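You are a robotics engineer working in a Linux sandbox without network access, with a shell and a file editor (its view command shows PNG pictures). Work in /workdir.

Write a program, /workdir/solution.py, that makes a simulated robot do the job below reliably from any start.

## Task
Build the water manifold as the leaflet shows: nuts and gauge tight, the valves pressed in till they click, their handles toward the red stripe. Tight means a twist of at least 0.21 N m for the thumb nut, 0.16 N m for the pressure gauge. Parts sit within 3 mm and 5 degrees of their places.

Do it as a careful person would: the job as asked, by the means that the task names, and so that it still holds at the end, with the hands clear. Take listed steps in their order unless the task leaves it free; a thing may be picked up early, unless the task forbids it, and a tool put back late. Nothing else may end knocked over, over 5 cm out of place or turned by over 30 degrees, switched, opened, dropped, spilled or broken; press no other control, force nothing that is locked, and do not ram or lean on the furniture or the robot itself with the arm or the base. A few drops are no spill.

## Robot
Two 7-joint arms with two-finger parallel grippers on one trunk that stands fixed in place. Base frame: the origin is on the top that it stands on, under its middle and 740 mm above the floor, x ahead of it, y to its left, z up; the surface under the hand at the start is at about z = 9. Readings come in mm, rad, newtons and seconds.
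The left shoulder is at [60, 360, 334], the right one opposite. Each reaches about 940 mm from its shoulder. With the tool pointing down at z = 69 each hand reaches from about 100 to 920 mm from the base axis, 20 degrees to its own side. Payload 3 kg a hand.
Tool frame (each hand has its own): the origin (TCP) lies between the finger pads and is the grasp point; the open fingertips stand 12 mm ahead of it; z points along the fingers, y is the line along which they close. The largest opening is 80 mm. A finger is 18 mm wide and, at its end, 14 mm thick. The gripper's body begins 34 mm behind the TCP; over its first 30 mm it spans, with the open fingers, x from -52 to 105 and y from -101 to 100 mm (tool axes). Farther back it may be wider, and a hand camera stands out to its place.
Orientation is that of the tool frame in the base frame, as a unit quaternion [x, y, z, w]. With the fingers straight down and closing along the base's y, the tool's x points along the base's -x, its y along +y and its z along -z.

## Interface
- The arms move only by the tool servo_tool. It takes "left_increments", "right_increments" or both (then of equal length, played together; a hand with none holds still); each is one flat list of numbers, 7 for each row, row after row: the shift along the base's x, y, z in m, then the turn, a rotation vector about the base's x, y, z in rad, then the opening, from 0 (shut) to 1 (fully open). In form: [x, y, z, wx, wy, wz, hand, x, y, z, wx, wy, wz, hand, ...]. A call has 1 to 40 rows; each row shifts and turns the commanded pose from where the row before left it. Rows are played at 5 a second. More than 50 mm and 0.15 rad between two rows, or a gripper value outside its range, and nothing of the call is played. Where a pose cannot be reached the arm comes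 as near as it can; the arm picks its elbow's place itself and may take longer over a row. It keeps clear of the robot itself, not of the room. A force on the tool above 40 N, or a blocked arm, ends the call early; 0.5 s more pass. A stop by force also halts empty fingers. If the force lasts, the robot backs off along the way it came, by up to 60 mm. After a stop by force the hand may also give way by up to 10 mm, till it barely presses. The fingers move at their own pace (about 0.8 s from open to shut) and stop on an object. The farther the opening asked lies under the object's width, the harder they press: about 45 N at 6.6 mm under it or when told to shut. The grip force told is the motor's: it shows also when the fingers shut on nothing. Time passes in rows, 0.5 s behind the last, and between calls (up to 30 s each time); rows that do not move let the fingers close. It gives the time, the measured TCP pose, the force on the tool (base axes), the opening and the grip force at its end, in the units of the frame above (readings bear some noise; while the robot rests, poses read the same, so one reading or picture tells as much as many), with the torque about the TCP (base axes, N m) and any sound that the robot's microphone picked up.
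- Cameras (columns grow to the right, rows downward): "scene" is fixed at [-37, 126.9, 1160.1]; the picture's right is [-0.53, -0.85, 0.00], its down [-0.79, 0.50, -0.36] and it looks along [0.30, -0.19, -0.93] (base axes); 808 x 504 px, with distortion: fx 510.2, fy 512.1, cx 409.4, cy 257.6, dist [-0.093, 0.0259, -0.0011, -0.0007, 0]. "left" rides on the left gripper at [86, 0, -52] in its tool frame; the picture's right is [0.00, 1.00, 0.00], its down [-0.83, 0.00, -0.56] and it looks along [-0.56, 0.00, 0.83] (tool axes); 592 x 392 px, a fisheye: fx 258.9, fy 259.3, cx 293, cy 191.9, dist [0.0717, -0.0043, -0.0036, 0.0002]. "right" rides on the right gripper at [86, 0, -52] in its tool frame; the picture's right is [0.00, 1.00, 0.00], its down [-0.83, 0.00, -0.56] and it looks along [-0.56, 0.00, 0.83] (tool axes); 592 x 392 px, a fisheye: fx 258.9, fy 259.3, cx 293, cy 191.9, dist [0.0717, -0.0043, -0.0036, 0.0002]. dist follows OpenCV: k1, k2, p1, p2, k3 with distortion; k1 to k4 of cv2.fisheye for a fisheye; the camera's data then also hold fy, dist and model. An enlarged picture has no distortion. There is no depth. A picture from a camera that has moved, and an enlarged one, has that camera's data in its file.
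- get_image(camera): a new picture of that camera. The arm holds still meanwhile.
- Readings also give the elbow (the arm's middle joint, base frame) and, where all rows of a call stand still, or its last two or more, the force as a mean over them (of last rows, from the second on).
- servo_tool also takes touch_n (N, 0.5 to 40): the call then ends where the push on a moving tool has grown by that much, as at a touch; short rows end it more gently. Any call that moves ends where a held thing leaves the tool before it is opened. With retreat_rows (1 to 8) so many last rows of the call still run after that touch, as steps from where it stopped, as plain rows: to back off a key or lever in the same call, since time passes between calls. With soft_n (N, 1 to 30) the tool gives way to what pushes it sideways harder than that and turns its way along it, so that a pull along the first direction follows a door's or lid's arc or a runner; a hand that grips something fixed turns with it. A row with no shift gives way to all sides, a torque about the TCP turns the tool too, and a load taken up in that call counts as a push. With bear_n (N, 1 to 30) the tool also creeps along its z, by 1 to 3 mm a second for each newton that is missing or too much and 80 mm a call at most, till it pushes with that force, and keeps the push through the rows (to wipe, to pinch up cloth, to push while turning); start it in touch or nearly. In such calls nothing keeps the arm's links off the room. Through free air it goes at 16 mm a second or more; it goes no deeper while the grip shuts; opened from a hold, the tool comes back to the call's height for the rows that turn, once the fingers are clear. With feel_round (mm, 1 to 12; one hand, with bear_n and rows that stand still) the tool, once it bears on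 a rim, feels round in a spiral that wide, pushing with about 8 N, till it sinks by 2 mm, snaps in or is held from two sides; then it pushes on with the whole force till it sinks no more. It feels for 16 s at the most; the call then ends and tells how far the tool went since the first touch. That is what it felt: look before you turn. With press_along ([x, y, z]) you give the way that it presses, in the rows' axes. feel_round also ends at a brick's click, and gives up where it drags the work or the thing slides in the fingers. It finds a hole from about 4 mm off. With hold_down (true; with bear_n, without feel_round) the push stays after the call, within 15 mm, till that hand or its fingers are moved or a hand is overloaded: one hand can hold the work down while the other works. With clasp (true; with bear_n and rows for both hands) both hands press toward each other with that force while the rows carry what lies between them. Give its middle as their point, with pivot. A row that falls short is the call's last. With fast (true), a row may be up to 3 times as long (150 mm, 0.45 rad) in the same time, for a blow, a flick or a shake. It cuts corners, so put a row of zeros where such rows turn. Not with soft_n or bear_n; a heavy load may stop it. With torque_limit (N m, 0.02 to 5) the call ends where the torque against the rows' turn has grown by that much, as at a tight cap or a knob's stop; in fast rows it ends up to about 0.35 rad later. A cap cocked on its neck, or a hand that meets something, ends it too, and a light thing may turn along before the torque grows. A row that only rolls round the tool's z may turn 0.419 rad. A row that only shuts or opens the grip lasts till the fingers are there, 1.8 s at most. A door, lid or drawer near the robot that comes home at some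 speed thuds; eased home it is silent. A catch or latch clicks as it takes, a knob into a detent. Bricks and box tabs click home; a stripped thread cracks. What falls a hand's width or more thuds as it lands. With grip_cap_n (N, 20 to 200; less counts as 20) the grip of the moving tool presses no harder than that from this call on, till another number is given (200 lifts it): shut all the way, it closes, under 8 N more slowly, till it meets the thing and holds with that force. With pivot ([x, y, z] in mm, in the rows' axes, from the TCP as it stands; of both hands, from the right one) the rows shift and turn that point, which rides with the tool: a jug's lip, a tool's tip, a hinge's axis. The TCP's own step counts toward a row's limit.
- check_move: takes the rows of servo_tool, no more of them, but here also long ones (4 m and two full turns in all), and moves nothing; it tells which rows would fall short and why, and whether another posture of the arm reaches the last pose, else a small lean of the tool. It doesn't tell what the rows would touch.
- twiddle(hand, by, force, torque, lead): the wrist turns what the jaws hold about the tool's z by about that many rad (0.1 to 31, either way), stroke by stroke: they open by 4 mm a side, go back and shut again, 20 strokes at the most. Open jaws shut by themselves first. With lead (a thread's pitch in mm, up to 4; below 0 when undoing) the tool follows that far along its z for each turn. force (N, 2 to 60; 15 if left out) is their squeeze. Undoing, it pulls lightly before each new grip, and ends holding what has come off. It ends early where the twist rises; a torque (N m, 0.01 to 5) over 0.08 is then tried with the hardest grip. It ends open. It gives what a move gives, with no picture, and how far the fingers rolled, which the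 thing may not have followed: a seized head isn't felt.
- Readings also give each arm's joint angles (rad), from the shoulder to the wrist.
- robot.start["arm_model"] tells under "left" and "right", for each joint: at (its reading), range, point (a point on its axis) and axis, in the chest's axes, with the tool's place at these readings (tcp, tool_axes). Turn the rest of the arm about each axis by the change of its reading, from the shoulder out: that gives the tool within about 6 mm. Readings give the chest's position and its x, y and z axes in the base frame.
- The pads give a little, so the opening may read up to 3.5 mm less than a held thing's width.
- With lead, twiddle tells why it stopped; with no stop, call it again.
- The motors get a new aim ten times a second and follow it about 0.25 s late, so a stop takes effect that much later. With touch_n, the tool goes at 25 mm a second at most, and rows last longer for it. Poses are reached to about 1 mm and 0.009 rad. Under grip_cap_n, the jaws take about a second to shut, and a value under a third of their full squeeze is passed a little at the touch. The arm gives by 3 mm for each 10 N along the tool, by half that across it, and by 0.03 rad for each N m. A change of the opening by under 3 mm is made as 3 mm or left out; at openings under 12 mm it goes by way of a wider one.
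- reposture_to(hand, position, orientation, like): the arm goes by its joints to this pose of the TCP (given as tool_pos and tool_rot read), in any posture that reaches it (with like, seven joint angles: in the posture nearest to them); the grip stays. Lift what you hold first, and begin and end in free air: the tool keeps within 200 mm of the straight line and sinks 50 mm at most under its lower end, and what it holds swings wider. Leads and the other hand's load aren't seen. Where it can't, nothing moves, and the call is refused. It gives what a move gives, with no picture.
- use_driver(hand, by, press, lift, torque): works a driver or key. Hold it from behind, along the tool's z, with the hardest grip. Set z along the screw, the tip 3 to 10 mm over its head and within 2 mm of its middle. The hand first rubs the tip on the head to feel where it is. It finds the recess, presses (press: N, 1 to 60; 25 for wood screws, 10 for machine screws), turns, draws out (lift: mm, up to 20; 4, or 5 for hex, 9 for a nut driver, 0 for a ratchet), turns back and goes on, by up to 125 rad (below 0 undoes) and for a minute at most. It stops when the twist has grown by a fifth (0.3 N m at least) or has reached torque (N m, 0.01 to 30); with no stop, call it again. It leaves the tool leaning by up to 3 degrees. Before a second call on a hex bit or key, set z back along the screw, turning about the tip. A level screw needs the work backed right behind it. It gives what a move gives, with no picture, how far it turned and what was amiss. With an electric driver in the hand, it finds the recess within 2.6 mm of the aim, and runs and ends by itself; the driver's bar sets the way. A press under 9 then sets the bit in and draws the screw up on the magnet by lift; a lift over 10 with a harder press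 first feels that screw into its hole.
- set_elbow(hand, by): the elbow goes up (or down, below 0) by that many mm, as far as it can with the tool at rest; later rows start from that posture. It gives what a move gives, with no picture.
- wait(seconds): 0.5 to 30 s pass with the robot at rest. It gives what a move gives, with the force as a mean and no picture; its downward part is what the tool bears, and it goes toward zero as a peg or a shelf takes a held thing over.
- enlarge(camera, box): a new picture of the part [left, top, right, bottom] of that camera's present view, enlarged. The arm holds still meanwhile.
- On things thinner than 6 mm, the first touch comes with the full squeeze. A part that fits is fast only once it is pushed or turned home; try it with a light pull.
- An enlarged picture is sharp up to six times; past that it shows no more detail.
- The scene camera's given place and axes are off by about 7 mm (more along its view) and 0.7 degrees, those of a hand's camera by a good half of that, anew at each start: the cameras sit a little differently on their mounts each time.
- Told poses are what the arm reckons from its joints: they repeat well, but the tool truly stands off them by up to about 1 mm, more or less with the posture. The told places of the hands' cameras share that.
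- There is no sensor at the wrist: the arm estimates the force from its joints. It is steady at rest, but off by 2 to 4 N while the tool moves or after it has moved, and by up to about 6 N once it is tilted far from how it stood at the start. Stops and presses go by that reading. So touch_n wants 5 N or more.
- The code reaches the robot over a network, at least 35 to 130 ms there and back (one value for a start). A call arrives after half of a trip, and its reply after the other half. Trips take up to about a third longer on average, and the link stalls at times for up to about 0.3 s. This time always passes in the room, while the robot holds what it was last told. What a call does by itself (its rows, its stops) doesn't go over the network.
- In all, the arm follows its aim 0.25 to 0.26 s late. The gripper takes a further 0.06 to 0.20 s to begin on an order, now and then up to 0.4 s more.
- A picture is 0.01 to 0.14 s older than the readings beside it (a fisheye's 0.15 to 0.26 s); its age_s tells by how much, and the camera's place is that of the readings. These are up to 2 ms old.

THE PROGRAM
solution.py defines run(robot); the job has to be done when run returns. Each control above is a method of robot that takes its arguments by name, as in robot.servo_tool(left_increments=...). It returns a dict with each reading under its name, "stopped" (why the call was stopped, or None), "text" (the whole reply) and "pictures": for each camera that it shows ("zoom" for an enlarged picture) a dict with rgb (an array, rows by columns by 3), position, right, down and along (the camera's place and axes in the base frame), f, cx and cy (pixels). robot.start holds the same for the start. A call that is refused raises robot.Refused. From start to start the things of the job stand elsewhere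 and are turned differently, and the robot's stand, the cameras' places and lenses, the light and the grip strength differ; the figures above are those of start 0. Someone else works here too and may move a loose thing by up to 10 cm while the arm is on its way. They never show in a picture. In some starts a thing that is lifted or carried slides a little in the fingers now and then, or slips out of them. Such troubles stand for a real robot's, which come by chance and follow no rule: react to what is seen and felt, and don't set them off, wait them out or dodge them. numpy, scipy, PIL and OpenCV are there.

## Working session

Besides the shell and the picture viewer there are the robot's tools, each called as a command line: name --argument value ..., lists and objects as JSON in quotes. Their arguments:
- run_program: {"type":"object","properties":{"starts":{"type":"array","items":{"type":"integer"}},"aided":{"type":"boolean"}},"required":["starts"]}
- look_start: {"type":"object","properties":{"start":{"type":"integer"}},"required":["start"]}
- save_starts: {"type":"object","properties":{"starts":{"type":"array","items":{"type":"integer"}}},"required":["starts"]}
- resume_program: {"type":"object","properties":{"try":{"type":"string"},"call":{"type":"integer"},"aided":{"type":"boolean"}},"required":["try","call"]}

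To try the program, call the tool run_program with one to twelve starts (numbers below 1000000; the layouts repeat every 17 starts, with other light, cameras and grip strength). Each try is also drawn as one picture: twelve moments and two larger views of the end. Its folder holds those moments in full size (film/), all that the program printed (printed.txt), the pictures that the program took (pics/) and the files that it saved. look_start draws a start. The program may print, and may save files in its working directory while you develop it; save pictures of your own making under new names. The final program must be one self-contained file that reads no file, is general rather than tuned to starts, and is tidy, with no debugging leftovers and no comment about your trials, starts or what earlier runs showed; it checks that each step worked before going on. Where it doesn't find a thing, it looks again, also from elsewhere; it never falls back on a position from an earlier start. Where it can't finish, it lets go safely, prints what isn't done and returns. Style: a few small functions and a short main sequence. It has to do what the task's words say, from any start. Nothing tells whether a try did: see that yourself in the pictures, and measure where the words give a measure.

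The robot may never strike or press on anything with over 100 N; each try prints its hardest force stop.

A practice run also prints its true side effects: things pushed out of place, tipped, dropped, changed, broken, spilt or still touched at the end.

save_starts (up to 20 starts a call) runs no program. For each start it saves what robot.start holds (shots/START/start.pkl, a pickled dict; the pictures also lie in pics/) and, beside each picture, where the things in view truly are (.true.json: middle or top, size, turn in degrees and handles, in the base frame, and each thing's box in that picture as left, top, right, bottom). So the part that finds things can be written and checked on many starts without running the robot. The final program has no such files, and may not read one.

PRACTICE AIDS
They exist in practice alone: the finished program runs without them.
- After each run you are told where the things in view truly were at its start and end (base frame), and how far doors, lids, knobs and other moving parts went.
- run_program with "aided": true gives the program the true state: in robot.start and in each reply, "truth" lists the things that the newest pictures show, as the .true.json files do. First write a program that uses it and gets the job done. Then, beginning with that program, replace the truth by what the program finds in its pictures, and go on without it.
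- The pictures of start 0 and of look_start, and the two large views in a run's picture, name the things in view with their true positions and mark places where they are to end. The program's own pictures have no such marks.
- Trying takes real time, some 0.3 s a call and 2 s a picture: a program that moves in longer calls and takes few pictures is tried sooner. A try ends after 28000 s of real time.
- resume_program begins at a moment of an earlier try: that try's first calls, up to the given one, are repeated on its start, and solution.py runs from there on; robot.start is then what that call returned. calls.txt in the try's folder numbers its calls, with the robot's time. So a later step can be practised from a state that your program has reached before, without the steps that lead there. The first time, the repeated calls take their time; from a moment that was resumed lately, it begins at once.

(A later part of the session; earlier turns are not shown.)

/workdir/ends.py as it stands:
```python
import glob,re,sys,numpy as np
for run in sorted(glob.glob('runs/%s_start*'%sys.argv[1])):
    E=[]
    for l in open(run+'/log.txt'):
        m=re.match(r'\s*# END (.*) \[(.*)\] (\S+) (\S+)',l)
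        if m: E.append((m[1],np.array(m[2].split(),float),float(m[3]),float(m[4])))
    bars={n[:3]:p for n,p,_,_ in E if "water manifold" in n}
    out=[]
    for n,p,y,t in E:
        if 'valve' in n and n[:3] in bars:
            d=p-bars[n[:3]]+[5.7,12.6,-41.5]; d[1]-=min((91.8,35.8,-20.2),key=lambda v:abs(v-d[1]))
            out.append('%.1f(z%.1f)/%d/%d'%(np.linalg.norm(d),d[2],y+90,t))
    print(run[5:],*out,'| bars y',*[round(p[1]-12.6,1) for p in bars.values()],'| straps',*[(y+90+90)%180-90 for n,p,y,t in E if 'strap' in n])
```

run_program --starts '[82,83,84,85,86,87,88,90,92,94,96,97]' --aided true

```text
start 82: the program ran to its end; ended at 2089 s after 865 calls; force stops 0; side effects: none; picture: runs/030_start82/film.png
truly, at the start (base frame, mm): hot water manifold middle [518.0, 50.0, 23.0], turned -84.0 degrees; cold water manifold middle [231.0, 171.0, 23.0], turned 3.0 degrees; clamp strap middle [515.0, 279.0, 9.0], turned 89.0 degrees; clamp strap middle [327.0, 380.0, 9.0], turned -139.0 degrees; hot outlet valve middle [418.0, -585.0, 12.0], turned -35.0 degrees; hot outlet valve middle [220.0, -521.0, 12.0], turned 41.0 degrees; hot outlet valve middle [546.0, -201.0, 12.0], turned 95.0 degrees; cold outlet valve middle [656.0, -515.0, 12.0], turned 39.0 degrees; cold outlet valve middle [597.0, -350.0, 12.0], turned -98.0 degrees; cold outlet valve middle [468.0, -216.0, 12.0], turned 108.0 degrees; thumb nut middle [403.0, -369.0, 30.0], turned -73.0 degrees; thumb nut middle [470.0, -418.0, 30.0], turned -75.0 degrees; pressure gauge middle [256.0, -362.0, 21.0], turned -81.0 degrees; manifold leaflet middle [701.0, -68.0, 133.0], turned -86.0 degrees
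truly, at the end (base frame, mm): hot water manifold middle [294.0, -77.0, 49.0], turned -90.0 degrees; cold water manifold middle [385.0, -78.0, 49.0], turned -90.0 degrees; clamp strap middle [340.0, -225.0, 55.0], turned -90.0 degrees; clamp strap middle [339.0, 44.0, 55.0], turned -90.0 degrees; hot outlet valve middle [289.0, 2.0, 91.0], turned -91.0 degrees; hot outlet valve middle [289.0, -54.0, 91.0], turned -90.0 degrees; hot outlet valve middle [289.0, -110.0, 91.0], turned -90.0 degrees; cold outlet valve middle [380.0, -111.0, 90.0], turned -90.0 degrees; cold outlet valve middle [379.0, -55.0, 90.0], turned -90.0 degrees; cold outlet valve middle [379.0, 1.0, 90.0], turned -90.0 degrees; thumb nut middle [340.0, -225.0, 73.0], turned -145.0 degrees; thumb nut middle [340.0, 45.0, 73.0], turned -48.0 degrees; pressure gauge middle [385.0, -174.0, 85.0], turned -106.0 degrees; manifold leaflet middle [701.0, -68.0, 133.0], turned -86.0 degrees
Trouble: the strap has been moved
The manifold is built.

start 83: the program ran to its end; ended at 1865 s after 786 calls; force stops 0; side effects: none; picture: runs/030_start83/film.png
truly, at the start (base frame, mm): hot water manifold middle [307.0, 276.0, 23.0], turned 9.0 degrees; cold water manifold middle [341.0, 161.0, 23.0], turned -1.0 degrees; clamp strap middle [390.0, 413.0, 9.0], turned -134.0 degrees; clamp strap middle [633.0, 314.0, 9.0], turned 15.0 degrees; hot outlet valve middle [508.0, -149.0, 12.0], turned -63.0 degrees; hot outlet valve middle [442.0, -291.0, 34.0], turned 111.0 degrees; hot outlet valve middle [472.0, -635.0, 12.0], turned 50.0 degrees; cold outlet valve middle [583.0, -383.0, 12.0], turned 40.0 degrees; cold outlet valve middle [167.0, -574.0, 12.0], turned 147.0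 degrees; cold outlet valve middle [351.0, -595.0, 12.0], turned -30.0 degrees; thumb nut middle [455.0, -437.0, 30.0], turned -100.0 degrees; thumb nut middle [373.0, -491.0, 30.0], turned -82.0 degrees; pressure gauge middle [340.0, -296.0, 21.0], turned -54.0 degrees; manifold leaflet middle [687.0, -71.0, 133.0], turned -94.0 degrees
truly, at the end (base frame, mm): hot water manifold middle [295.0, -77.0, 49.0], turned -90.0 degrees; cold water manifold middle [385.0, -78.0, 49.0], turned -90.0 degrees; clamp strap middle [340.0, 45.0, 55.0], turned -90.0 degrees; clamp strap middle [341.0, -226.0, 55.0], turned -90.0 degrees; hot outlet valve middle [290.0, 2.0, 91.0], turned -90.0 degrees; hot outlet valve middle [290.0, -110.0, 91.0], turned -91.0 degrees; hot outlet valve middle [290.0, -54.0, 91.0], turned -90.0 degrees; cold outlet valve middle [380.0, -55.0, 90.0], turned -90.0 degrees; cold outlet valve middle [380.0, -111.0, 90.0], turned -90.0 degrees; cold outlet valve middle [380.0, 1.0, 90.0], turned -90.0 degrees; thumb nut middle [340.0, -225.0, 73.0], turned -48.0 degrees; thumb nut middle [340.0, 45.0, 73.0], turned -11.0 degrees; pressure gauge middle [386.0, -174.0, 85.0], turned -55.0 degrees; manifold leaflet middle [687.0, -71.0, 133.0], turned -94.0 degrees
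Trouble: the blue valve has slipped out
The manifold is built.

start 84: the program ran to its end; ended at 2155 s after 912 calls; force stops 0; side effects: none; picture: runs/030_start84/film.png
truly, at the start (base frame, mm): hot water manifold middle [446.0, 551.0, 23.0], turned 5.0 degrees; cold water manifold middle [323.0, 462.0, 23.0], turned -177.0 degrees; clamp strap middle [351.0, 761.0, 9.0], turned -3.0 degrees; clamp strap middle [633.0, 669.0, 9.0], turned -134.0 degrees; hot outlet valve middle [148.0, -167.0, 12.0], turned 18.0 degrees; hot outlet valve middle [163.0, 72.0, 12.0], turned -54.0 degrees; hot outlet valve middle [159.0, -41.0, 12.0], turned -87.0 degrees; cold outlet valve middle [253.0, -279.0, 12.0], turned -133.0 degrees; cold outlet valve middle [485.0, 32.0, 12.0], turned 23.0 degrees; cold outlet valve middle [359.0, -319.0, 12.0], turned 167.0 degrees; thumb nut middle [407.0, -70.0, 30.0], turned -78.0 degrees; thumb nut middle [398.0, -169.0, 30.0], turned -96.0 degrees; pressure gauge middle [528.0, 165.0, 21.0], turned 67.0 degrees; manifold leaflet middle [662.0, 190.0, 133.0], turned -96.0 degrees
truly, at the end (base frame, mm): hot water manifold middle [295.0, 223.0, 49.0], turned -90.0 degrees; cold water manifold middle [386.0, 223.0, 49.0], turned -90.0 degrees; clamp strap middle [340.0, 345.0, 55.0], turned -91.0 degrees; clamp strap middle [340.0, 76.0, 55.0], turned 90.0 degrees; hot outlet valve middle [289.0, 191.0, 91.0], turned -91.0 degrees; hot outlet valve middle [289.0, 247.0, 91.0], turned -91.0 degrees; hot outlet valve middle [289.0, 303.0, 91.0], turned -90.0 degrees; cold outlet valve middle [380.0, 190.0, 91.0], turned -90.0 degrees; cold outlet valve middle [380.0, 302.0, 91.0], turned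 -91.0 degrees; cold outlet valve middle [380.0, 246.0, 90.0], turned -90.0 degrees; thumb nut middle [340.0, 75.0, 73.0], turned -105.0 degrees; thumb nut middle [340.0, 345.0, 73.0], turned -100.0 degrees; pressure gauge middle [386.0, 127.0, 85.0], turned -83.0 degrees; manifold leaflet middle [662.0, 190.0, 133.0], turned -96.0 degrees
Trouble: the blue valve has slipped out
Trouble: the red valve did not sit in its place
Trouble: the red valve did not sit in its place
The manifold is built.

start 85: the program ran to its end; ended at 2023 s after 881 calls; force stops 0; side effects: none; picture: runs/030_start85/film.png
truly, at the start (base frame, mm): hot water manifold middle [370.0, 257.0, 23.0], turned -6.0 degrees; cold water manifold middle [205.0, 161.0, 23.0], turned -7.0 degrees; clamp strap middle [382.0, 422.0, 9.0], turned -145.0 degrees; clamp strap middle [527.0, 97.0, 9.0], turned 37.0 degrees; hot outlet valve middle [202.0, -362.0, 12.0], turned 67.0 degrees; hot outlet valve middle [191.0, -231.0, 12.0], turned -109.0 degrees; hot outlet valve middle [576.0, -316.0, 12.0], turned 119.0 degrees; cold outlet valve middle [210.0, -490.0, 12.0], turned -107.0 degrees; cold outlet valve middle [522.0, -194.0, 12.0], turned -159.0 degrees; cold outlet valve middle [578.0, -493.0, 12.0], turned -16.0 degrees; thumb nut middle [476.0, -390.0, 30.0], turned -97.0 degrees; thumb nut middle [382.0, -434.0, 30.0], turned -70.0 degrees; pressure gauge middle [542.0, -69.0, 21.0], turned -37.0 degrees; manifold leaflet middle [702.0, -41.0, 133.0], turned -89.0 degrees
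truly, at the end (base frame, mm): hot water manifold middle [295.0, -77.0, 49.0], turned -90.0 degrees; cold water manifold middle [385.0, -77.0, 49.0], turned -90.0 degrees; clamp strap middle [339.0, 45.0, 55.0], turned -89.0 degrees; clamp strap middle [340.0, -225.0, 55.0], turned -90.0 degrees; hot outlet valve middle [289.0, -54.0, 91.0], turned -90.0 degrees; hot outlet valve middle [289.0, -110.0, 91.0], turned -91.0 degrees; hot outlet valve middle [289.0, 2.0, 91.0], turned -90.0 degrees; cold outlet valve middle [380.0, -110.0, 90.0], turned -90.0 degrees; cold outlet valve middle [379.0, -54.0, 90.0], turned -90.0 degrees; cold outlet valve middle [379.0, 2.0, 90.0], turned -90.0 degrees; thumb nut middle [340.0, 45.0, 73.0], turned -68.0 degrees; thumb nut middle [340.0, -225.0, 73.0], turned 39.0 degrees; pressure gauge middle [385.0, -173.0, 85.0], turned -94.0 degrees; manifold leaflet middle [702.0, -41.0, 133.0], turned -89.0 degrees
The manifold is built.

start 86: the program ran to its end; ended at 1874 s after 797 calls; force stops 0; side effects: none; picture: runs/030_start86/film.png
truly, at the start (base frame, mm): hot water manifold middle [360.0, 647.0, 23.0], turned 0.0 degrees; cold water manifold middle [318.0, 548.0, 23.0], turned 14.0 degrees; clamp strap middle [190.0, 751.0, 9.0], turned 112.0 degrees; clamp strap middle [545.0, 765.0, 9.0], turned 158.0 degrees; hot outlet valve middle [516.0, 363.0, 12.0], turned 178.0 degrees; hot outlet valve middle [621.0, -57.0, 12.0], turned 73.0 degrees; hot outlet valve middle [426.0, -238.0, 12.0], turned 82.0 degrees; cold outlet valve middle [354.0, 100.0, 34.0], turned -97.0 degrees; cold outlet valve middle [501.0, 198.0, 12.0], turned 133.0 degrees; thumb nut middle [374.0, 2.0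, 30.0], turned -113.0 degrees; thumb nut middle [421.0, -68.0, 30.0], turned -121.0 degrees; pressure gauge middle [555.0, -107.0, 21.0], turned 1.0 degrees; manifold leaflet middle [703.0, 399.0, 133.0], turned -90.0 degrees
truly, at the end (base frame, mm): hot water manifold middle [296.0, 323.0, 49.0], turned -90.0 degrees; cold water manifold middle [385.0, 323.0, 49.0], turned -90.0 degrees; clamp strap middle [339.0, 444.0, 55.0], turned 90.0 degrees; clamp strap middle [340.0, 175.0, 55.0], turned 90.0 degrees; hot outlet valve middle [290.0, 402.0, 91.0], turned -90.0 degrees; hot outlet valve middle [290.0, 346.0, 91.0], turned -90.0 degrees; hot outlet valve middle [290.0, 290.0, 91.0], turned -90.0 degrees; cold outlet valve middle [379.0, 290.0, 91.0], turned -90.0 degrees; cold outlet valve middle [380.0, 346.0, 91.0], turned -90.0 degrees; cold outlet valve middle [380.0, 402.0, 91.0], turned -90.0 degrees; thumb nut middle [340.0, 175.0, 73.0], turned -143.0 degrees; thumb nut middle [340.0, 445.0, 73.0], turned -38.0 degrees; pressure gauge middle [385.0, 227.0, 85.0], turned 107.0 degrees; manifold leaflet middle [703.0, 399.0, 133.0], turned -90.0 degrees
Trouble: the blue valve was not where the fingers went
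Trouble: the red valve has been moved
The manifold is built.

start 87: the program ran to its end; ended at 2045 s after 826 calls; force stops 0; side effects: none; picture: runs/030_start87/film.png
truly, at the start (base frame, mm): hot water manifold middle [295.0, 292.0, 23.0], turned -179.0 degrees; cold water manifold middle [308.0, 216.0, 23.0], turned -1.0 degrees; clamp strap middle [332.0, 498.0, 9.0], turned 84.0 degrees; clamp strap middle [585.0, 356.0, 9.0], turned -110.0 degrees; hot outlet valve middle [501.0, -257.0, 12.0], turned -30.0 degrees; hot outlet valve middle [459.0, -166.0, 18.0], turned -101.0 degrees; hot outlet valve middle [506.0, -401.0, 12.0], turned -104.0 degrees; cold outlet valve middle [518.0, -563.0, 12.0], turned -132.0 degrees; cold outlet valve middle [405.0, -543.0, 12.0], turned -57.0 degrees; cold outlet valve middle [521.0, -328.0, 12.0], turned -26.0 degrees; thumb nut middle [397.0, -331.0, 30.0], turned -98.0 degrees; thumb nut middle [403.0, -397.0, 30.0], turned -78.0 degrees; manifold leaflet middle [658.0, -52.0, 133.0], turned -88.0 degrees
truly, at the end (base frame, mm): hot water manifold middle [245.0, -27.0, 49.0], turned -90.0 degrees; cold water manifold middle [335.0, -28.0, 49.0], turned -90.0 degrees; clamp strap middle [290.0, 95.0, 55.0], turned 90.0 degrees; clamp strap middle [289.0, -176.0, 55.0], turned 90.0 degrees; hot outlet valve middle [240.0, 52.0, 91.0], turned -89.0 degrees; hot outlet valve middle [240.0, -59.0, 91.0], turned -90.0 degrees; hot outlet valve middle [240.0, -4.0, 91.0], turned -90.0 degrees; cold outlet valve middle [329.0, -61.0, 90.0], turned -85.0 degrees; cold outlet valve middle [329.0, 51.0, 90.0], turned -90.0 degrees; cold outlet valve middle [329.0, -5.0, 91.0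], turned -90.0 degrees; thumb nut middle [290.0, -175.0, 73.0], turned -127.0 degrees; thumb nut middle [290.0, 95.0, 73.0], turned 80.0 degrees; pressure gauge middle [335.0, -124.0, 85.0], turned 41.0 degrees; manifold leaflet middle [658.0, -52.0, 133.0], turned -88.0 degrees
Trouble: the blue valve has slipped out
Trouble: the red valve did not sit in its place
The manifold is built.

start 88: the program ran to its end; ended at 1950 s after 817 calls; force stops 1, the hardest at 40 N; side effects: none; picture: runs/030_start88/film.png
truly, at the start (base frame, mm): hot water manifold middle [417.0, 398.0, 23.0], turned -165.0 degrees; cold water manifold middle [323.0, 279.0, 23.0], turned 177.0 degrees; clamp strap middle [255.0, 550.0, 9.0], turned 170.0 degrees; clamp strap middle [477.0, 553.0, 9.0], turned 118.0 degrees; hot outlet valve middle [491.0, -141.0, 12.0], turned 100.0 degrees; hot outlet valve middle [505.0, -382.0, 12.0], turned -90.0 degrees; hot outlet valve middle [578.0, -222.0, 12.0], turned 135.0 degrees; cold outlet valve middle [219.0, -421.0, 12.0], turned 30.0 degrees; cold outlet valve middle [133.0, -140.0, 12.0], turned -13.0 degrees; cold outlet valve middle [357.0, -145.0, 34.0], turned -127.0 degrees; thumb nut middle [412.0, -245.0, 30.0], turned -91.0 degrees; thumb nut middle [425.0, -297.0, 30.0], turned -80.0 degrees; pressure gauge middle [474.0, 3.0, 21.0], turned -158.0 degrees; manifold leaflet middle [656.0, 58.0, 133.0], turned -90.0 degrees
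truly, at the end (base frame, mm): hot water manifold middle [245.0, 72.0, 49.0], turned -90.0 degrees; cold water manifold middle [335.0, 73.0, 49.0], turned -90.0 degrees; clamp strap middle [290.0, 195.0, 55.0], turned 89.0 degrees; clamp strap middle [290.0, -75.0, 55.0], turned -90.0 degrees; hot outlet valve middle [239.0, 151.0, 91.0], turned -90.0 degrees; hot outlet valve middle [239.0, 95.0, 91.0], turned -91.0 degrees; hot outlet valve middle [239.0, 39.0, 91.0], turned -90.0 degrees; cold outlet valve middle [329.0, 152.0, 90.0], turned -90.0 degrees; cold outlet valve middle [329.0, 96.0, 91.0], turned -90.0 degrees; cold outlet valve middle [329.0, 40.0, 91.0], turned -90.0 degrees; thumb nut middle [290.0, 195.0, 73.0], turned -99.0 degrees; thumb nut middle [290.0, -75.0, 73.0], turned -118.0 degrees; pressure gauge middle [335.0, -23.0, 85.0], turned -169.0 degrees; manifold leaflet middle [656.0, 58.0, 133.0], turned -90.0 degrees
Trouble: the red valve has been moved
Trouble: the red valve has slid in the fingers
The manifold is built.

start 90: the program ran to its end; ended at 2133 s after 898 calls; force stops 0; side effects: none; picture: runs/030_start90/film.png
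truly, at the start (base frame, mm): hot water manifold middle [539.0, 334.0, 23.0], turned -13.0 degrees; cold water manifold middle [287.0, 56.0, 23.0], turned 0.0 degrees; clamp strap middle [300.0, 197.0, 9.0], turned -50.0 degrees; clamp strap middle [518.0, -35.0, 9.0], turned -128.0 degrees; hot outlet valve middle [519.0, -680.0, 12.0], turned -9.0 degrees; hot outlet valve middle [487.0, -312.0, 12.0], turned 41.0 degrees; hot outlet valve middle [551.0, -393.0, 12.0], turned -105.0 degrees; cold outlet valve middle [305.0, -717.0, 12.0], turned 156.0 degrees; cold outlet valve middle [202.0, -428.0, 12.0], turned 42.0 degrees; cold outlet valve middle [208.0, -247.0, 12.0], turned -107.0 degrees; thumb nut middle [462.0, -456.0, 30.0], turned -74.0 degrees; thumb nut middle [468.0, -550.0, 30.0], turned -63.0 degrees; pressure gauge middle [521.0, -166.0, 21.0], turned 131.0 degrees; manifold leaflet middle [698.0, -263.0, 133.0], turned -92.0 degrees
truly, at the end (base frame, mm): hot water manifold middle [294.0, -177.0, 49.0], turned -90.0 degrees; cold water manifold middle [385.0, -178.0, 49.0], turned -90.0 degrees; clamp strap middle [341.0, -55.0, 55.0], turned -90.0 degrees; clamp strap middle [340.0, -325.0, 55.0], turned 90.0 degrees; hot outlet valve middle [289.0, -154.0, 91.0], turned -90.0 degrees; hot outlet valve middle [289.0, -98.0, 91.0], turned -90.0 degrees; hot outlet valve middle [289.0, -210.0, 91.0], turned -90.0 degrees; cold outlet valve middle [379.0, -99.0, 90.0], turned -90.0 degrees; cold outlet valve middle [379.0, -155.0, 91.0], turned -89.0 degrees; cold outlet valve middle [379.0, -211.0, 91.0], turned -90.0 degrees; thumb nut middle [340.0, -325.0, 73.0], turned 111.0 degrees; thumb nut middle [340.0, -55.0, 73.0], turned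 -33.0 degrees; pressure gauge middle [385.0, -274.0, 85.0], turned 122.0 degrees; manifold leaflet middle [698.0, -263.0, 133.0], turned -92.0 degrees
Trouble: no way was found
Trouble: no way was found
Trouble: no way was found
Trouble: the blue valve lay in a tight spot
The manifold is built.

start 92: the program ran to its end; ended at 1905 s after 794 calls; force stops 0; side effects: none; picture: runs/030_start92/film.png
truly, at the start (base frame, mm): hot water manifold middle [382.0, 345.0, 23.0], turned 0.0 degrees; cold water manifold middle [409.0, 262.0, 23.0], turned -4.0 degrees; clamp strap middle [126.0, 499.0, 9.0], turned 89.0 degrees; clamp strap middle [421.0, 490.0, 9.0], turned 153.0 degrees; hot outlet valve middle [675.0, -268.0, 12.0], turned 52.0 degrees; hot outlet valve middle [512.0, -57.0, 12.0], turned -122.0 degrees; hot outlet valve middle [108.0, -65.0, 12.0], turned -52.0 degrees; cold outlet valve middle [223.0, -291.0, 12.0], turned -170.0 degrees; cold outlet valve middle [347.0, -527.0, 12.0], turned 83.0 degrees; cold outlet valve middle [535.0, -182.0, 12.0], turned -18.0 degrees; thumb nut middle [408.0, -380.0, 30.0], turned -120.0 degrees; thumb nut middle [473.0, -334.0, 30.0], turned -84.0 degrees; pressure gauge middle [225.0, -52.0, 21.0], turned -162.0 degrees; manifold leaflet middle [713.0, 10.0, 133.0], turned -91.0 degrees
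truly, at the end (base frame, mm): hot water manifold middle [294.0, 23.0, 49.0], turned -90.0 degrees; cold water manifold middle [385.0, 23.0, 49.0], turned -90.0 degrees; clamp strap middle [340.0, -125.0, 55.0], turned 90.0 degrees; clamp strap middle [340.0, 145.0, 55.0], turned 90.0 degrees; hot outlet valve middle [289.0, 102.0, 91.0], turned -91.0 degrees; hot outlet valve middle [289.0, 46.0, 91.0], turned -90.0 degrees; hot outlet valve middle [289.0, -10.0, 91.0], turned -90.0 degrees; cold outlet valve middle [380.0, 46.0, 91.0], turned -90.0 degrees; cold outlet valve middle [380.0, 102.0, 90.0], turned -90.0 degrees; cold outlet valve middle [379.0, -10.0, 91.0], turned -90.0 degrees; thumb nut middle [340.0, -125.0, 73.0], turned 10.0 degrees; thumb nut middle [340.0, 145.0, 73.0], turned -60.0 degrees; pressure gauge middle [385.0, -73.0, 85.0], turned -103.0 degrees; manifold leaflet middle [713.0, 10.0, 133.0], turned -91.0 degrees
The manifold is built.

start 94: the program ran to its end; ended at 781 s after 341 calls; force stops 1, the hardest at 52 N; side effects: none; picture: runs/030_start94/film.png
truly, at the start (base frame, mm): hot water manifold middle [245.0, 680.0, 23.0], turned -6.0 degrees; cold water manifold middle [366.0, 575.0, 23.0], turned -3.0 degrees; clamp strap middle [513.0, 759.0, 9.0], turned -23.0 degrees; clamp strap middle [488.0, 343.0, 9.0], turned -168.0 degrees; hot outlet valve middle [583.0, -71.0, 12.0], turned -4.0 degrees; hot outlet valve middle [517.0, 173.0, 12.0], turned 166.0 degrees; hot outlet valve middle [163.0, -107.0, 12.0], turned 98.0 degrees; cold outlet valve middle [114.0, 39.0, 12.0], turned -84.0 degrees; cold outlet valve middle [527.0, -198.0, 12.0], turned -63.0 degrees; cold outlet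 valve middle [185.0, -9.0, 12.0], turned 71.0 degrees; thumb nut middle [469.0, 9.0, 30.0], turned -91.0 degrees; thumb nut middle [382.0, -93.0, 30.0], turned -110.0 degrees; pressure gauge middle [229.0, 92.0, 21.0], turned 45.0 degrees; manifold leaflet middle [689.0, 304.0, 133.0], turned -88.0 degrees
truly, at the end (base frame, mm): hot water manifold middle [310.0, 276.0, 45.0], turned -95.0 degrees; cold water manifold middle [385.0, 323.0, 49.0], turned -90.0 degrees; clamp strap middle [513.0, 759.0, 9.0], turned -23.0 degrees; clamp strap middle [488.0, 343.0, 9.0], turned -168.0 degrees; hot outlet valve middle [583.0, -71.0, 12.0], turned -4.0 degrees; hot outlet valve middle [517.0, 173.0, 12.0], turned 166.0 degrees; hot outlet valve middle [163.0, -107.0, 12.0], turned 98.0 degrees; cold outlet valve middle [114.0, 39.0, 12.0], turned -84.0 degrees; cold outlet valve middle [527.0, -198.0, 12.0], turned -63.0 degrees; cold outlet valve middle [185.0, -9.0, 12.0], turned 71.0 degrees; thumb nut middle [469.0, 9.0, 30.0], turned -91.0 degrees; thumb nut middle [382.0, -93.0, 30.0], turned -110.0 degrees; pressure gauge middle [202.0, 111.0, 18.0], turned 56.0 degrees
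Trouble: the blue bar did not sit in its place
Trouble: the red bar has slipped out
Trouble: no way was found
Trouble: no way was found
Trouble: no way was found
Trouble: no way was found
Trouble: no way was found
Trouble: no way was found
Trouble: no way was found
Trouble: no way was found
Trouble: no way was found
Trouble: no way was found
Trouble: no way was found
Trouble: no way was found
Trouble: no way was found
Trouble: no way was found
Not done: red bar, strap, strap, nut, nut, gauge, blue valve, blue valve, blue valve, red valve, red valve, red valve

start 96: the program ran to its end; ended at 2151 s after 904 calls; force stops 0; side effects: none; picture: runs/030_start96/film.png
truly, at the start (base frame, mm): hot water manifold middle [203.0, 579.0, 23.0], turned 12.0 degrees; cold water manifold middle [530.0, 563.0, 23.0], turned -90.0 degrees; clamp strap middle [175.0, 693.0, 9.0], turned -100.0 degrees; clamp strap middle [388.0, 867.0, 9.0], turned 2.0 degrees; hot outlet valve middle [286.0, -196.0, 12.0], turned 13.0 degrees; hot outlet valve middle [413.0, 91.0, 28.0], turned -90.0 degrees; hot outlet valve middle [169.0, 70.0, 12.0], turned 73.0 degrees; cold outlet valve middle [402.0, -210.0, 12.0], turned -24.0 degrees; cold outlet valve middle [489.0, -165.0, 12.0], turned 155.0 degrees; cold outlet valve middle [277.0, 97.0, 12.0], turned 7.0 degrees; thumb nut middle [466.0, 11.0, 30.0], turned -72.0 degrees; thumb nut middle [486.0, -64.0, 30.0], turned -72.0 degrees; pressure gauge middle [572.0, -105.0, 21.0], turned -157.0 degrees; manifold leaflet middle [672.0, 323.0, 133.0], turned -91.0 degrees
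truly, at the end (base frame, mm): hot water manifold middle [295.0, 322.0, 49.0], turned -90.0 degrees; cold water manifold middle [386.0, 323.0, 49.0], turned -90.0 degrees; clamp strap middle [340.0, 444.0, 55.0], turned -90.0 degrees; clamp strap middle [341.0, 174.0, 55.0], turned -90.0 degrees; hot outlet valve middle [290.0, 401.0, 91.0], turned -90.0 degrees; hot outlet valve middle [290.0, 290.0, 91.0], turned -90.0 degrees; hot outlet valve middle [290.0, 345.0, 91.0], turned -90.0 degrees; cold outlet valve middle [380.0, 290.0, 91.0], turned -90.0 degrees; cold outlet valve middle [380.0, 402.0, 91.0], turned -90.0 degrees; cold outlet valve middle [380.0, 346.0, 91.0], turned -90.0 degrees; thumb nut middle [340.0, 175.0, 73.0], turned -77.0 degrees; thumb nut middle [340.0, 445.0, 73.0], turned 83.0 degrees; pressure gauge middle [386.0, 227.0, 85.0], turned -94.0 degrees; manifold leaflet middle [672.0, 323.0, 133.0], turned -91.0 degrees
Trouble: the red bar has slid in the fingers
Trouble: the strap has slid in the fingers
Trouble: the nut has been moved
Trouble: the blue valve has slipped out
Trouble: the blue valve did not sit in its place
The manifold is built.

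start 97: the program ran to its end; ended at 1921 s after 811 calls; force stops 0; side effects: none; picture: runs/030_start97/film.png
truly, at the start (base frame, mm): hot water manifold middle [491.0, 660.0, 23.0], turned 6.0 degrees; cold water manifold middle [269.0, 542.0, 23.0], turned 16.0 degrees; clamp strap middle [284.0, 852.0, 9.0], turned 111.0 degrees; clamp strap middle [497.0, 772.0, 9.0], turned -68.0 degrees; hot outlet valve middle [554.0, 186.0, 12.0], turned 171.0 degrees; hot outlet valve middle [598.0, -114.0, 12.0], turned 156.0 degrees; hot outlet valve middle [573.0, -12.0, 12.0], turned -143.0 degrees; cold outlet valve middle [102.0, 79.0, 12.0], turned -168.0 degrees; cold outlet valve middle [345.0, 95.0, 34.0], turned 43.0 degrees; cold outlet valve middle [204.0, -184.0, 12.0], turned 165.0 degrees; thumb nut middle [473.0, 11.0, 30.0], turned -56.0 degrees; thumb nut middle [463.0, -95.0, 30.0], turned -99.0 degrees; pressure gauge middle [260.0, 37.0, 21.0], turned 57.0 degrees; manifold leaflet middle [694.0, 287.0, 133.0], turned -89.0 degrees
truly, at the end (base frame, mm): hot water manifold middle [295.0, 323.0, 49.0], turned -90.0 degrees; cold water manifold middle [385.0, 323.0, 49.0], turned -90.0 degrees; clamp strap middle [340.0, 444.0, 55.0], turned 90.0 degrees; clamp strap middle [341.0, 176.0, 55.0], turned -90.0 degrees; hot outlet valve middle [289.0, 402.0, 91.0], turned -91.0 degrees; hot outlet valve middle [289.0, 290.0, 91.0], turned -90.0 degrees; hot outlet valve middle [289.0, 346.0, 91.0], turned -90.0 degrees; cold outlet valve middle [379.0, 402.0, 90.0], turned -90.0 degrees; cold outlet valve middle [379.0, 346.0, 90.0], turned -90.0 degrees; cold outlet valve middle [379.0, 290.0, 90.0], turned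 -90.0 degrees; thumb nut middle [340.0, 445.0, 73.0], turned -169.0 degrees; thumb nut middle [340.0, 175.0, 73.0], turned -89.0 degrees; pressure gauge middle [385.0, 227.0, 85.0], turned -78.0 degrees; manifold leaflet middle [694.0, 287.0, 133.0], turned -89.0 degrees
Trouble: the blue valve was not where the fingers went
The manifold is built.
```

```bash
cd /workdir; python3 ends.py 030; grep -h BREAK runs/030_start*/log.txt | cut -c1-140
```

```text
030_start82 0.9(z0.5)/-1/0 0.9(z0.5)/0/1 0.9(z0.5)/0/0 0.9(z-0.6)/0/0 0.9(z-0.5)/0/0 1.2(z-0.5)/-1/0 | bars y 0.5 -0.5 | straps 0.0 0.0
030_start83 1.1(z0.4)/0/1 1.0(z0.5)/-1/1 0.9(z0.5)/0/1 0.6(z-0.5)/0/0 0.6(z-0.5)/0/0 0.7(z-0.6)/0/0 | bars y 0.3 -0.6 | straps 0.0 0.0
030_start84 0.9(z0.5)/-1/1 1.0(z0.4)/-1/0 1.1(z0.3)/0/0 0.5(z0.5)/0/0 0.8(z0.4)/-1/0 0.7(z-0.6)/0/0 | bars y -0.3 0.2 | straps -1.0 0.0
030_start85 0.6(z0.5)/0/0 0.7(z0.5)/-1/1 0.6(z0.5)/0/0 0.8(z-0.5)/0/0 0.9(z-0.5)/0/0 1.0(z-0.5)/0/0 | bars y 0.3 0.2 | straps 1.0 0.0
030_start86 0.5(z0.4)/0/0 0.5(z0.4)/0/1 0.6(z0.5)/0/1 0.9(z0.5)/0/1 0.9(z0.5)/0/0 0.9(z0.4)/0/0 | bars y 0.6 0.6 | straps 0.0 0.0
030_start87 1.2(z0.5)/1/1 1.0(z0.5)/0/1 0.9(z0.5)/0/0 0.6(z-0.5)/5/0 0.6(z-0.5)/0/0 0.6(z0.5)/0/0 | bars y 0.8 -0.2 | straps 0.0 0.0
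030_start88 0.7(z0.5)/0/1 0.6(z0.5)/-1/0 0.9(z0.6)/0/1 0.7(z-0.5)/0/0 0.6(z0.5)/0/0 0.7(z0.6)/0/0 | bars y -0.5 0.6 | straps -1.0 0.0
030_start90 0.9(z0.5)/0/0 1.0(z0.6)/0/0 0.8(z0.5)/0/1 0.6(z-0.5)/0/0 0.6(z0.5)/1/0 0.6(z0.4)/0/0 | bars y 0.1 -1.1 | straps 0.0 0.0
030_start92 0.7(z0.4)/-1/0 0.8(z0.5)/0/1 0.9(z0.5)/0/0 0.7(z0.5)/0/0 0.7(z-0.6)/0/0 0.6(z0.5)/0/0 | bars y 0.4 0.4 | straps 0.0 0.0
030_start94 426.5(z-73.9)/86/91 236.0(z-74.3)/256/91 384.9(z-74.0)/188/91 373.6(z-78.1)/6/91 516.0(z-77.7)/27/91 365.2(z-78.0)/161/91 | bars y -47.0 -0.1 | straps 67.0 -78.0
030_start96 1.0(z0.5)/0/0 2.1(z0.5)/0/3 0.9(z0.5)/0/0 0.7(z0.6)/0/1 0.5(z0.5)/0/1 0.6(z0.5)/0/1 | bars y -0.7 0.1 | straps 1.0 0.0
030_start97 1.3(z0.4)/-1/1 0.6(z0.5)/0/1 0.5(z0.4)/0/1 0.5(z-0.5)/0/0 0.5(z-0.5)/0/0 0.5(z-0.4)/0/0 | bars y 0.2 0.0 | straps 0.0 0.0
  # BREAK gauge 0.000:-0.23 0.014:-0.24 0.025:-0.18 0.039:-0.19 0.049:-0.21 0.064:-0.23 0.074:-0.23 0.084:-0.15 0.101:-0.15 0.111:-0.11
  # BREAK nut 0.006:0.10 0.022:-0.01 0.030:0.07 0.044:-0.06 0.052:0.02 0.068:0.08 0.082:0.18 0.092:0.11 0.106:0.00 0.116:-0.03
  # BREAK nut 0.017:-0.07 0.025:-0.24 0.037:0.00 0.048:-0.30 0.065:0.08 0.075:-0.10 0.089:0.08 0.098:-0.12 0.109:0.12 0.122:0.29
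  # BREAK gauge -0.000:-0.23 0.014:-0.32 0.025:-0.25 0.040:-0.32 0.050:-0.30 0.066:-0.31 0.075:-0.30 0.085:-0.30 0.102:-0.25 0.113:-0.26
  # BREAK nut 0.010:0.12 0.026:-0.08 0.032:0.03 0.048:0.13 0.056:-0.02 0.072:-0.07 0.080:0.11 0.096:0.11 0.106:0.12 0.122:-0.06
  # BREAK nut 0.010:0.09 0.025:-0.13 0.034:0.12 0.051:0.13 0.059:0.18 0.076:-0.01 0.083:0.03 0.100:0.12 0.109:-0.03 0.120:0.08
  # BREAK gauge -0.000:-0.22 0.008:-0.28 0.025:-0.35 0.039:-0.33 0.049:-0.44 0.064:-0.25 0.072:-0.29 0.084:-0.17 0.101:-0.15 0.111:-0.25
  # BREAK nut 0.007:0.06 0.016:0.08 0.033:-0.03 0.041:-0.03 0.058:-0.28 0.064:-0.28 0.079:-0.04 0.088:0.02 0.102:-0.03 0.112:-0.19
  # BREAK nut 0.014:0.04 0.018:-0.02 0.032:-0.22 0.048:-0.30 0.058:-0.19 0.072:-0.19 0.082:0.10 0.096:-0.13 0.106:-0.04 0.122:-0.19
  # BREAK gauge 0.002:-0.23 0.019:-0.25 0.027:-0.26 0.044:-0.20 0.052:-0.22 0.068:-0.20 0.079:-0.18 0.087:-0.14 0.103:-0.14 0.114:-0.11
  # BREAK nut 0.012:0.00 0.024:-0.05 0.034:-0.07 0.042:-0.14 0.056:-0.18 0.068:-0.10 0.078:-0.08 0.096:-0.09 0.104:-0.22 0.116:-0.26
  # BREAK nut 0.008:-0.11 0.023:-0.02 0.037:-0.19 0.045:-0.12 0.062:0.08 0.066:-0.07 0.083:-0.18 0.095:-0.19 0.113:0.18 0.119:0.19
  # BREAK gauge 0.003:-0.26 0.012:-0.31 0.025:-0.25 0.033:-0.34 0.047:-0.24 0.066:-0.20 0.073:-0.25 0.087:-0.23 0.096:-0.20 0.106:-0.18
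  # BREAK nut 0.010:0.02 0.020:-0.39 0.032:0.14 0.042:-0.10 0.054:0.08 0.068:-0.11 0.078:-0.41 0.092:-0.33 0.108:-0.24 0.118:-0.61
  # BREAK nut 0.007:-0.38 0.014:-0.39 0.033:-0.41 0.039:-0.42 0.057:-0.34 0.064:-0.19 0.080:-0.36 0.090:-0.23 0.104:-0.29 0.113:-0.37
  # BREAK gauge 0.002:-0.25 0.011:-0.24 0.027:-0.20 0.034:-0.20 0.053:-0.25 0.062:-0.26 0.071:-0.29 0.087:-0.33 0.096:-0.26 0.114:-0.21
  # BREAK nut 0.014:0.09 0.028:0.15 0.032:0.16 0.046:0.17 0.060:0.07 0.074:0.12 0.088:0.22 0.098:0.07 0.112:0.05 0.126:-0.05
  # BREAK nut 0.004:-0.28 0.013:-0.31 0.030:-0.41 0.038:-0.32 0.052:-0.39 0.062:-0.30 0.079:-0.29 0.085:-0.33 0.100:-0.34 0.109:-0.21
  # BREAK gauge 0.006:-0.05 0.017:-0.33 0.027:-0.28 0.035:-0.34 0.056:-0.27 0.064:-0.33 0.074:-0.34 0.091:-0.32 0.099:-0.36 0.111:-0.33
  # BREAK nut 0.008:0.03 0.014:-0.03 0.034:0.17 0.042:-0.19 0.052:0.16 0.072:-0.08 0.078:0.23 0.086:-0.20 0.105:0.14 0.113:-0.07
  # BREAK nut 0.006:-0.19 0.016:-0.21 0.033:-0.22 0.041:-0.09 0.050:-0.22 0.068:-0.12 0.075:-0.07 0.092:-0.16 0.102:-0.05 0.113:-0.11
  # BREAK gauge 0.010:-0.22 0.021:-0.29 0.031:-0.28 0.046:-0.27 0.054:-0.33 0.071:-0.27 0.081:-0.25 0.092:-0.28 0.106:-0.21 0.117:-0.26
  # BREAK nut 0.004:0.01 0.018:-0.10 0.025:-0.13 0.042:-0.20 0.057:-0.09 0.064:-0.01 0.081:-0.18 0.089:-0.13 0.110:-0.05 0.116:-0.07
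  # BREAK nut 0.008:-0.21 0.020:-0.24 0.030:-0.12 0.040:-0.15 0.052:-0.37 0.060:-0.28 0.078:-0.26 0.086:-0.24 0.102:-0.28 0.108:-0.33
  # BREAK gauge 0.000:-0.24 0.013:-0.33 0.029:-0.34 0.037:-0.33 0.048:-0.29 0.066:-0.29 0.074:-0.25 0.087:-0.23 0.097:-0.20 0.115:-0.19
  # BREAK nut 0.006:-0.12 0.023:0.22 0.031:0.17 0.048:-0.10 0.055:-0.10 0.072:0.12 0.078:-0.03 0.096:-0.12 0.105:0.15 0.116:-0.04
  # BREAK nut 0.008:-0.18 0.023:-0.11 0.031:-0.15 0.044:-0.32 0.060:-0.26 0.066:-0.24 0.085:-0.19 0.092:-0.15 0.106:-0.22 0.117:-0.35
  # BREAK gauge 0.000:-0.19 0.016:-0.25 0.025:-0.24 0.040:-0.20 0.048:-0.15 0.065:-0.18 0.075:-0.13 0.090:-0.19 0.101:-0.12 0.111:-0.12
  # BREAK nut 0.006:-0.18 0.017:-0.20 0.026:-0.41 0.038:-0.27 0.053:-0.48 0.066:-0.35 0.074:-0.15 0.088:-0.10 0.100:-0.22 0.110:-0.25
  # BREAK nut 0.010:-0.09 0.024:-0.08 0.038:-0.09 0.044:-0.07 0.060:-0.02 0.074:0.12 0.082:0.09 0.096:-0.06 0.106:0.09 0.120:0.03
  # BREAK gauge -0.000:-0.27 0.016:-0.26 0.026:-0.25 0.040:-0.25 0.051:-0.26 0.063:-0.26 0.076:-0.26 0.090:-0.21 0.101:-0.26 0.110:-0.25
  # BREAK nut 0.011:0.06 0.020:0.29 0.037:0.04 0.045:0.13 0.061:-0.09 0.069:0.03 0.083:0.30 0.093:0.08 0.110:-0.01 0.119:0.13
  # BREAK nut 0.009:0.03 0.021:-0.18 0.032:0.04 0.042:0.14 0.060:-0.12 0.070:0.10 0.082:0.11 0.091:0.12 0.105:-0.05 0.118:0.12
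```

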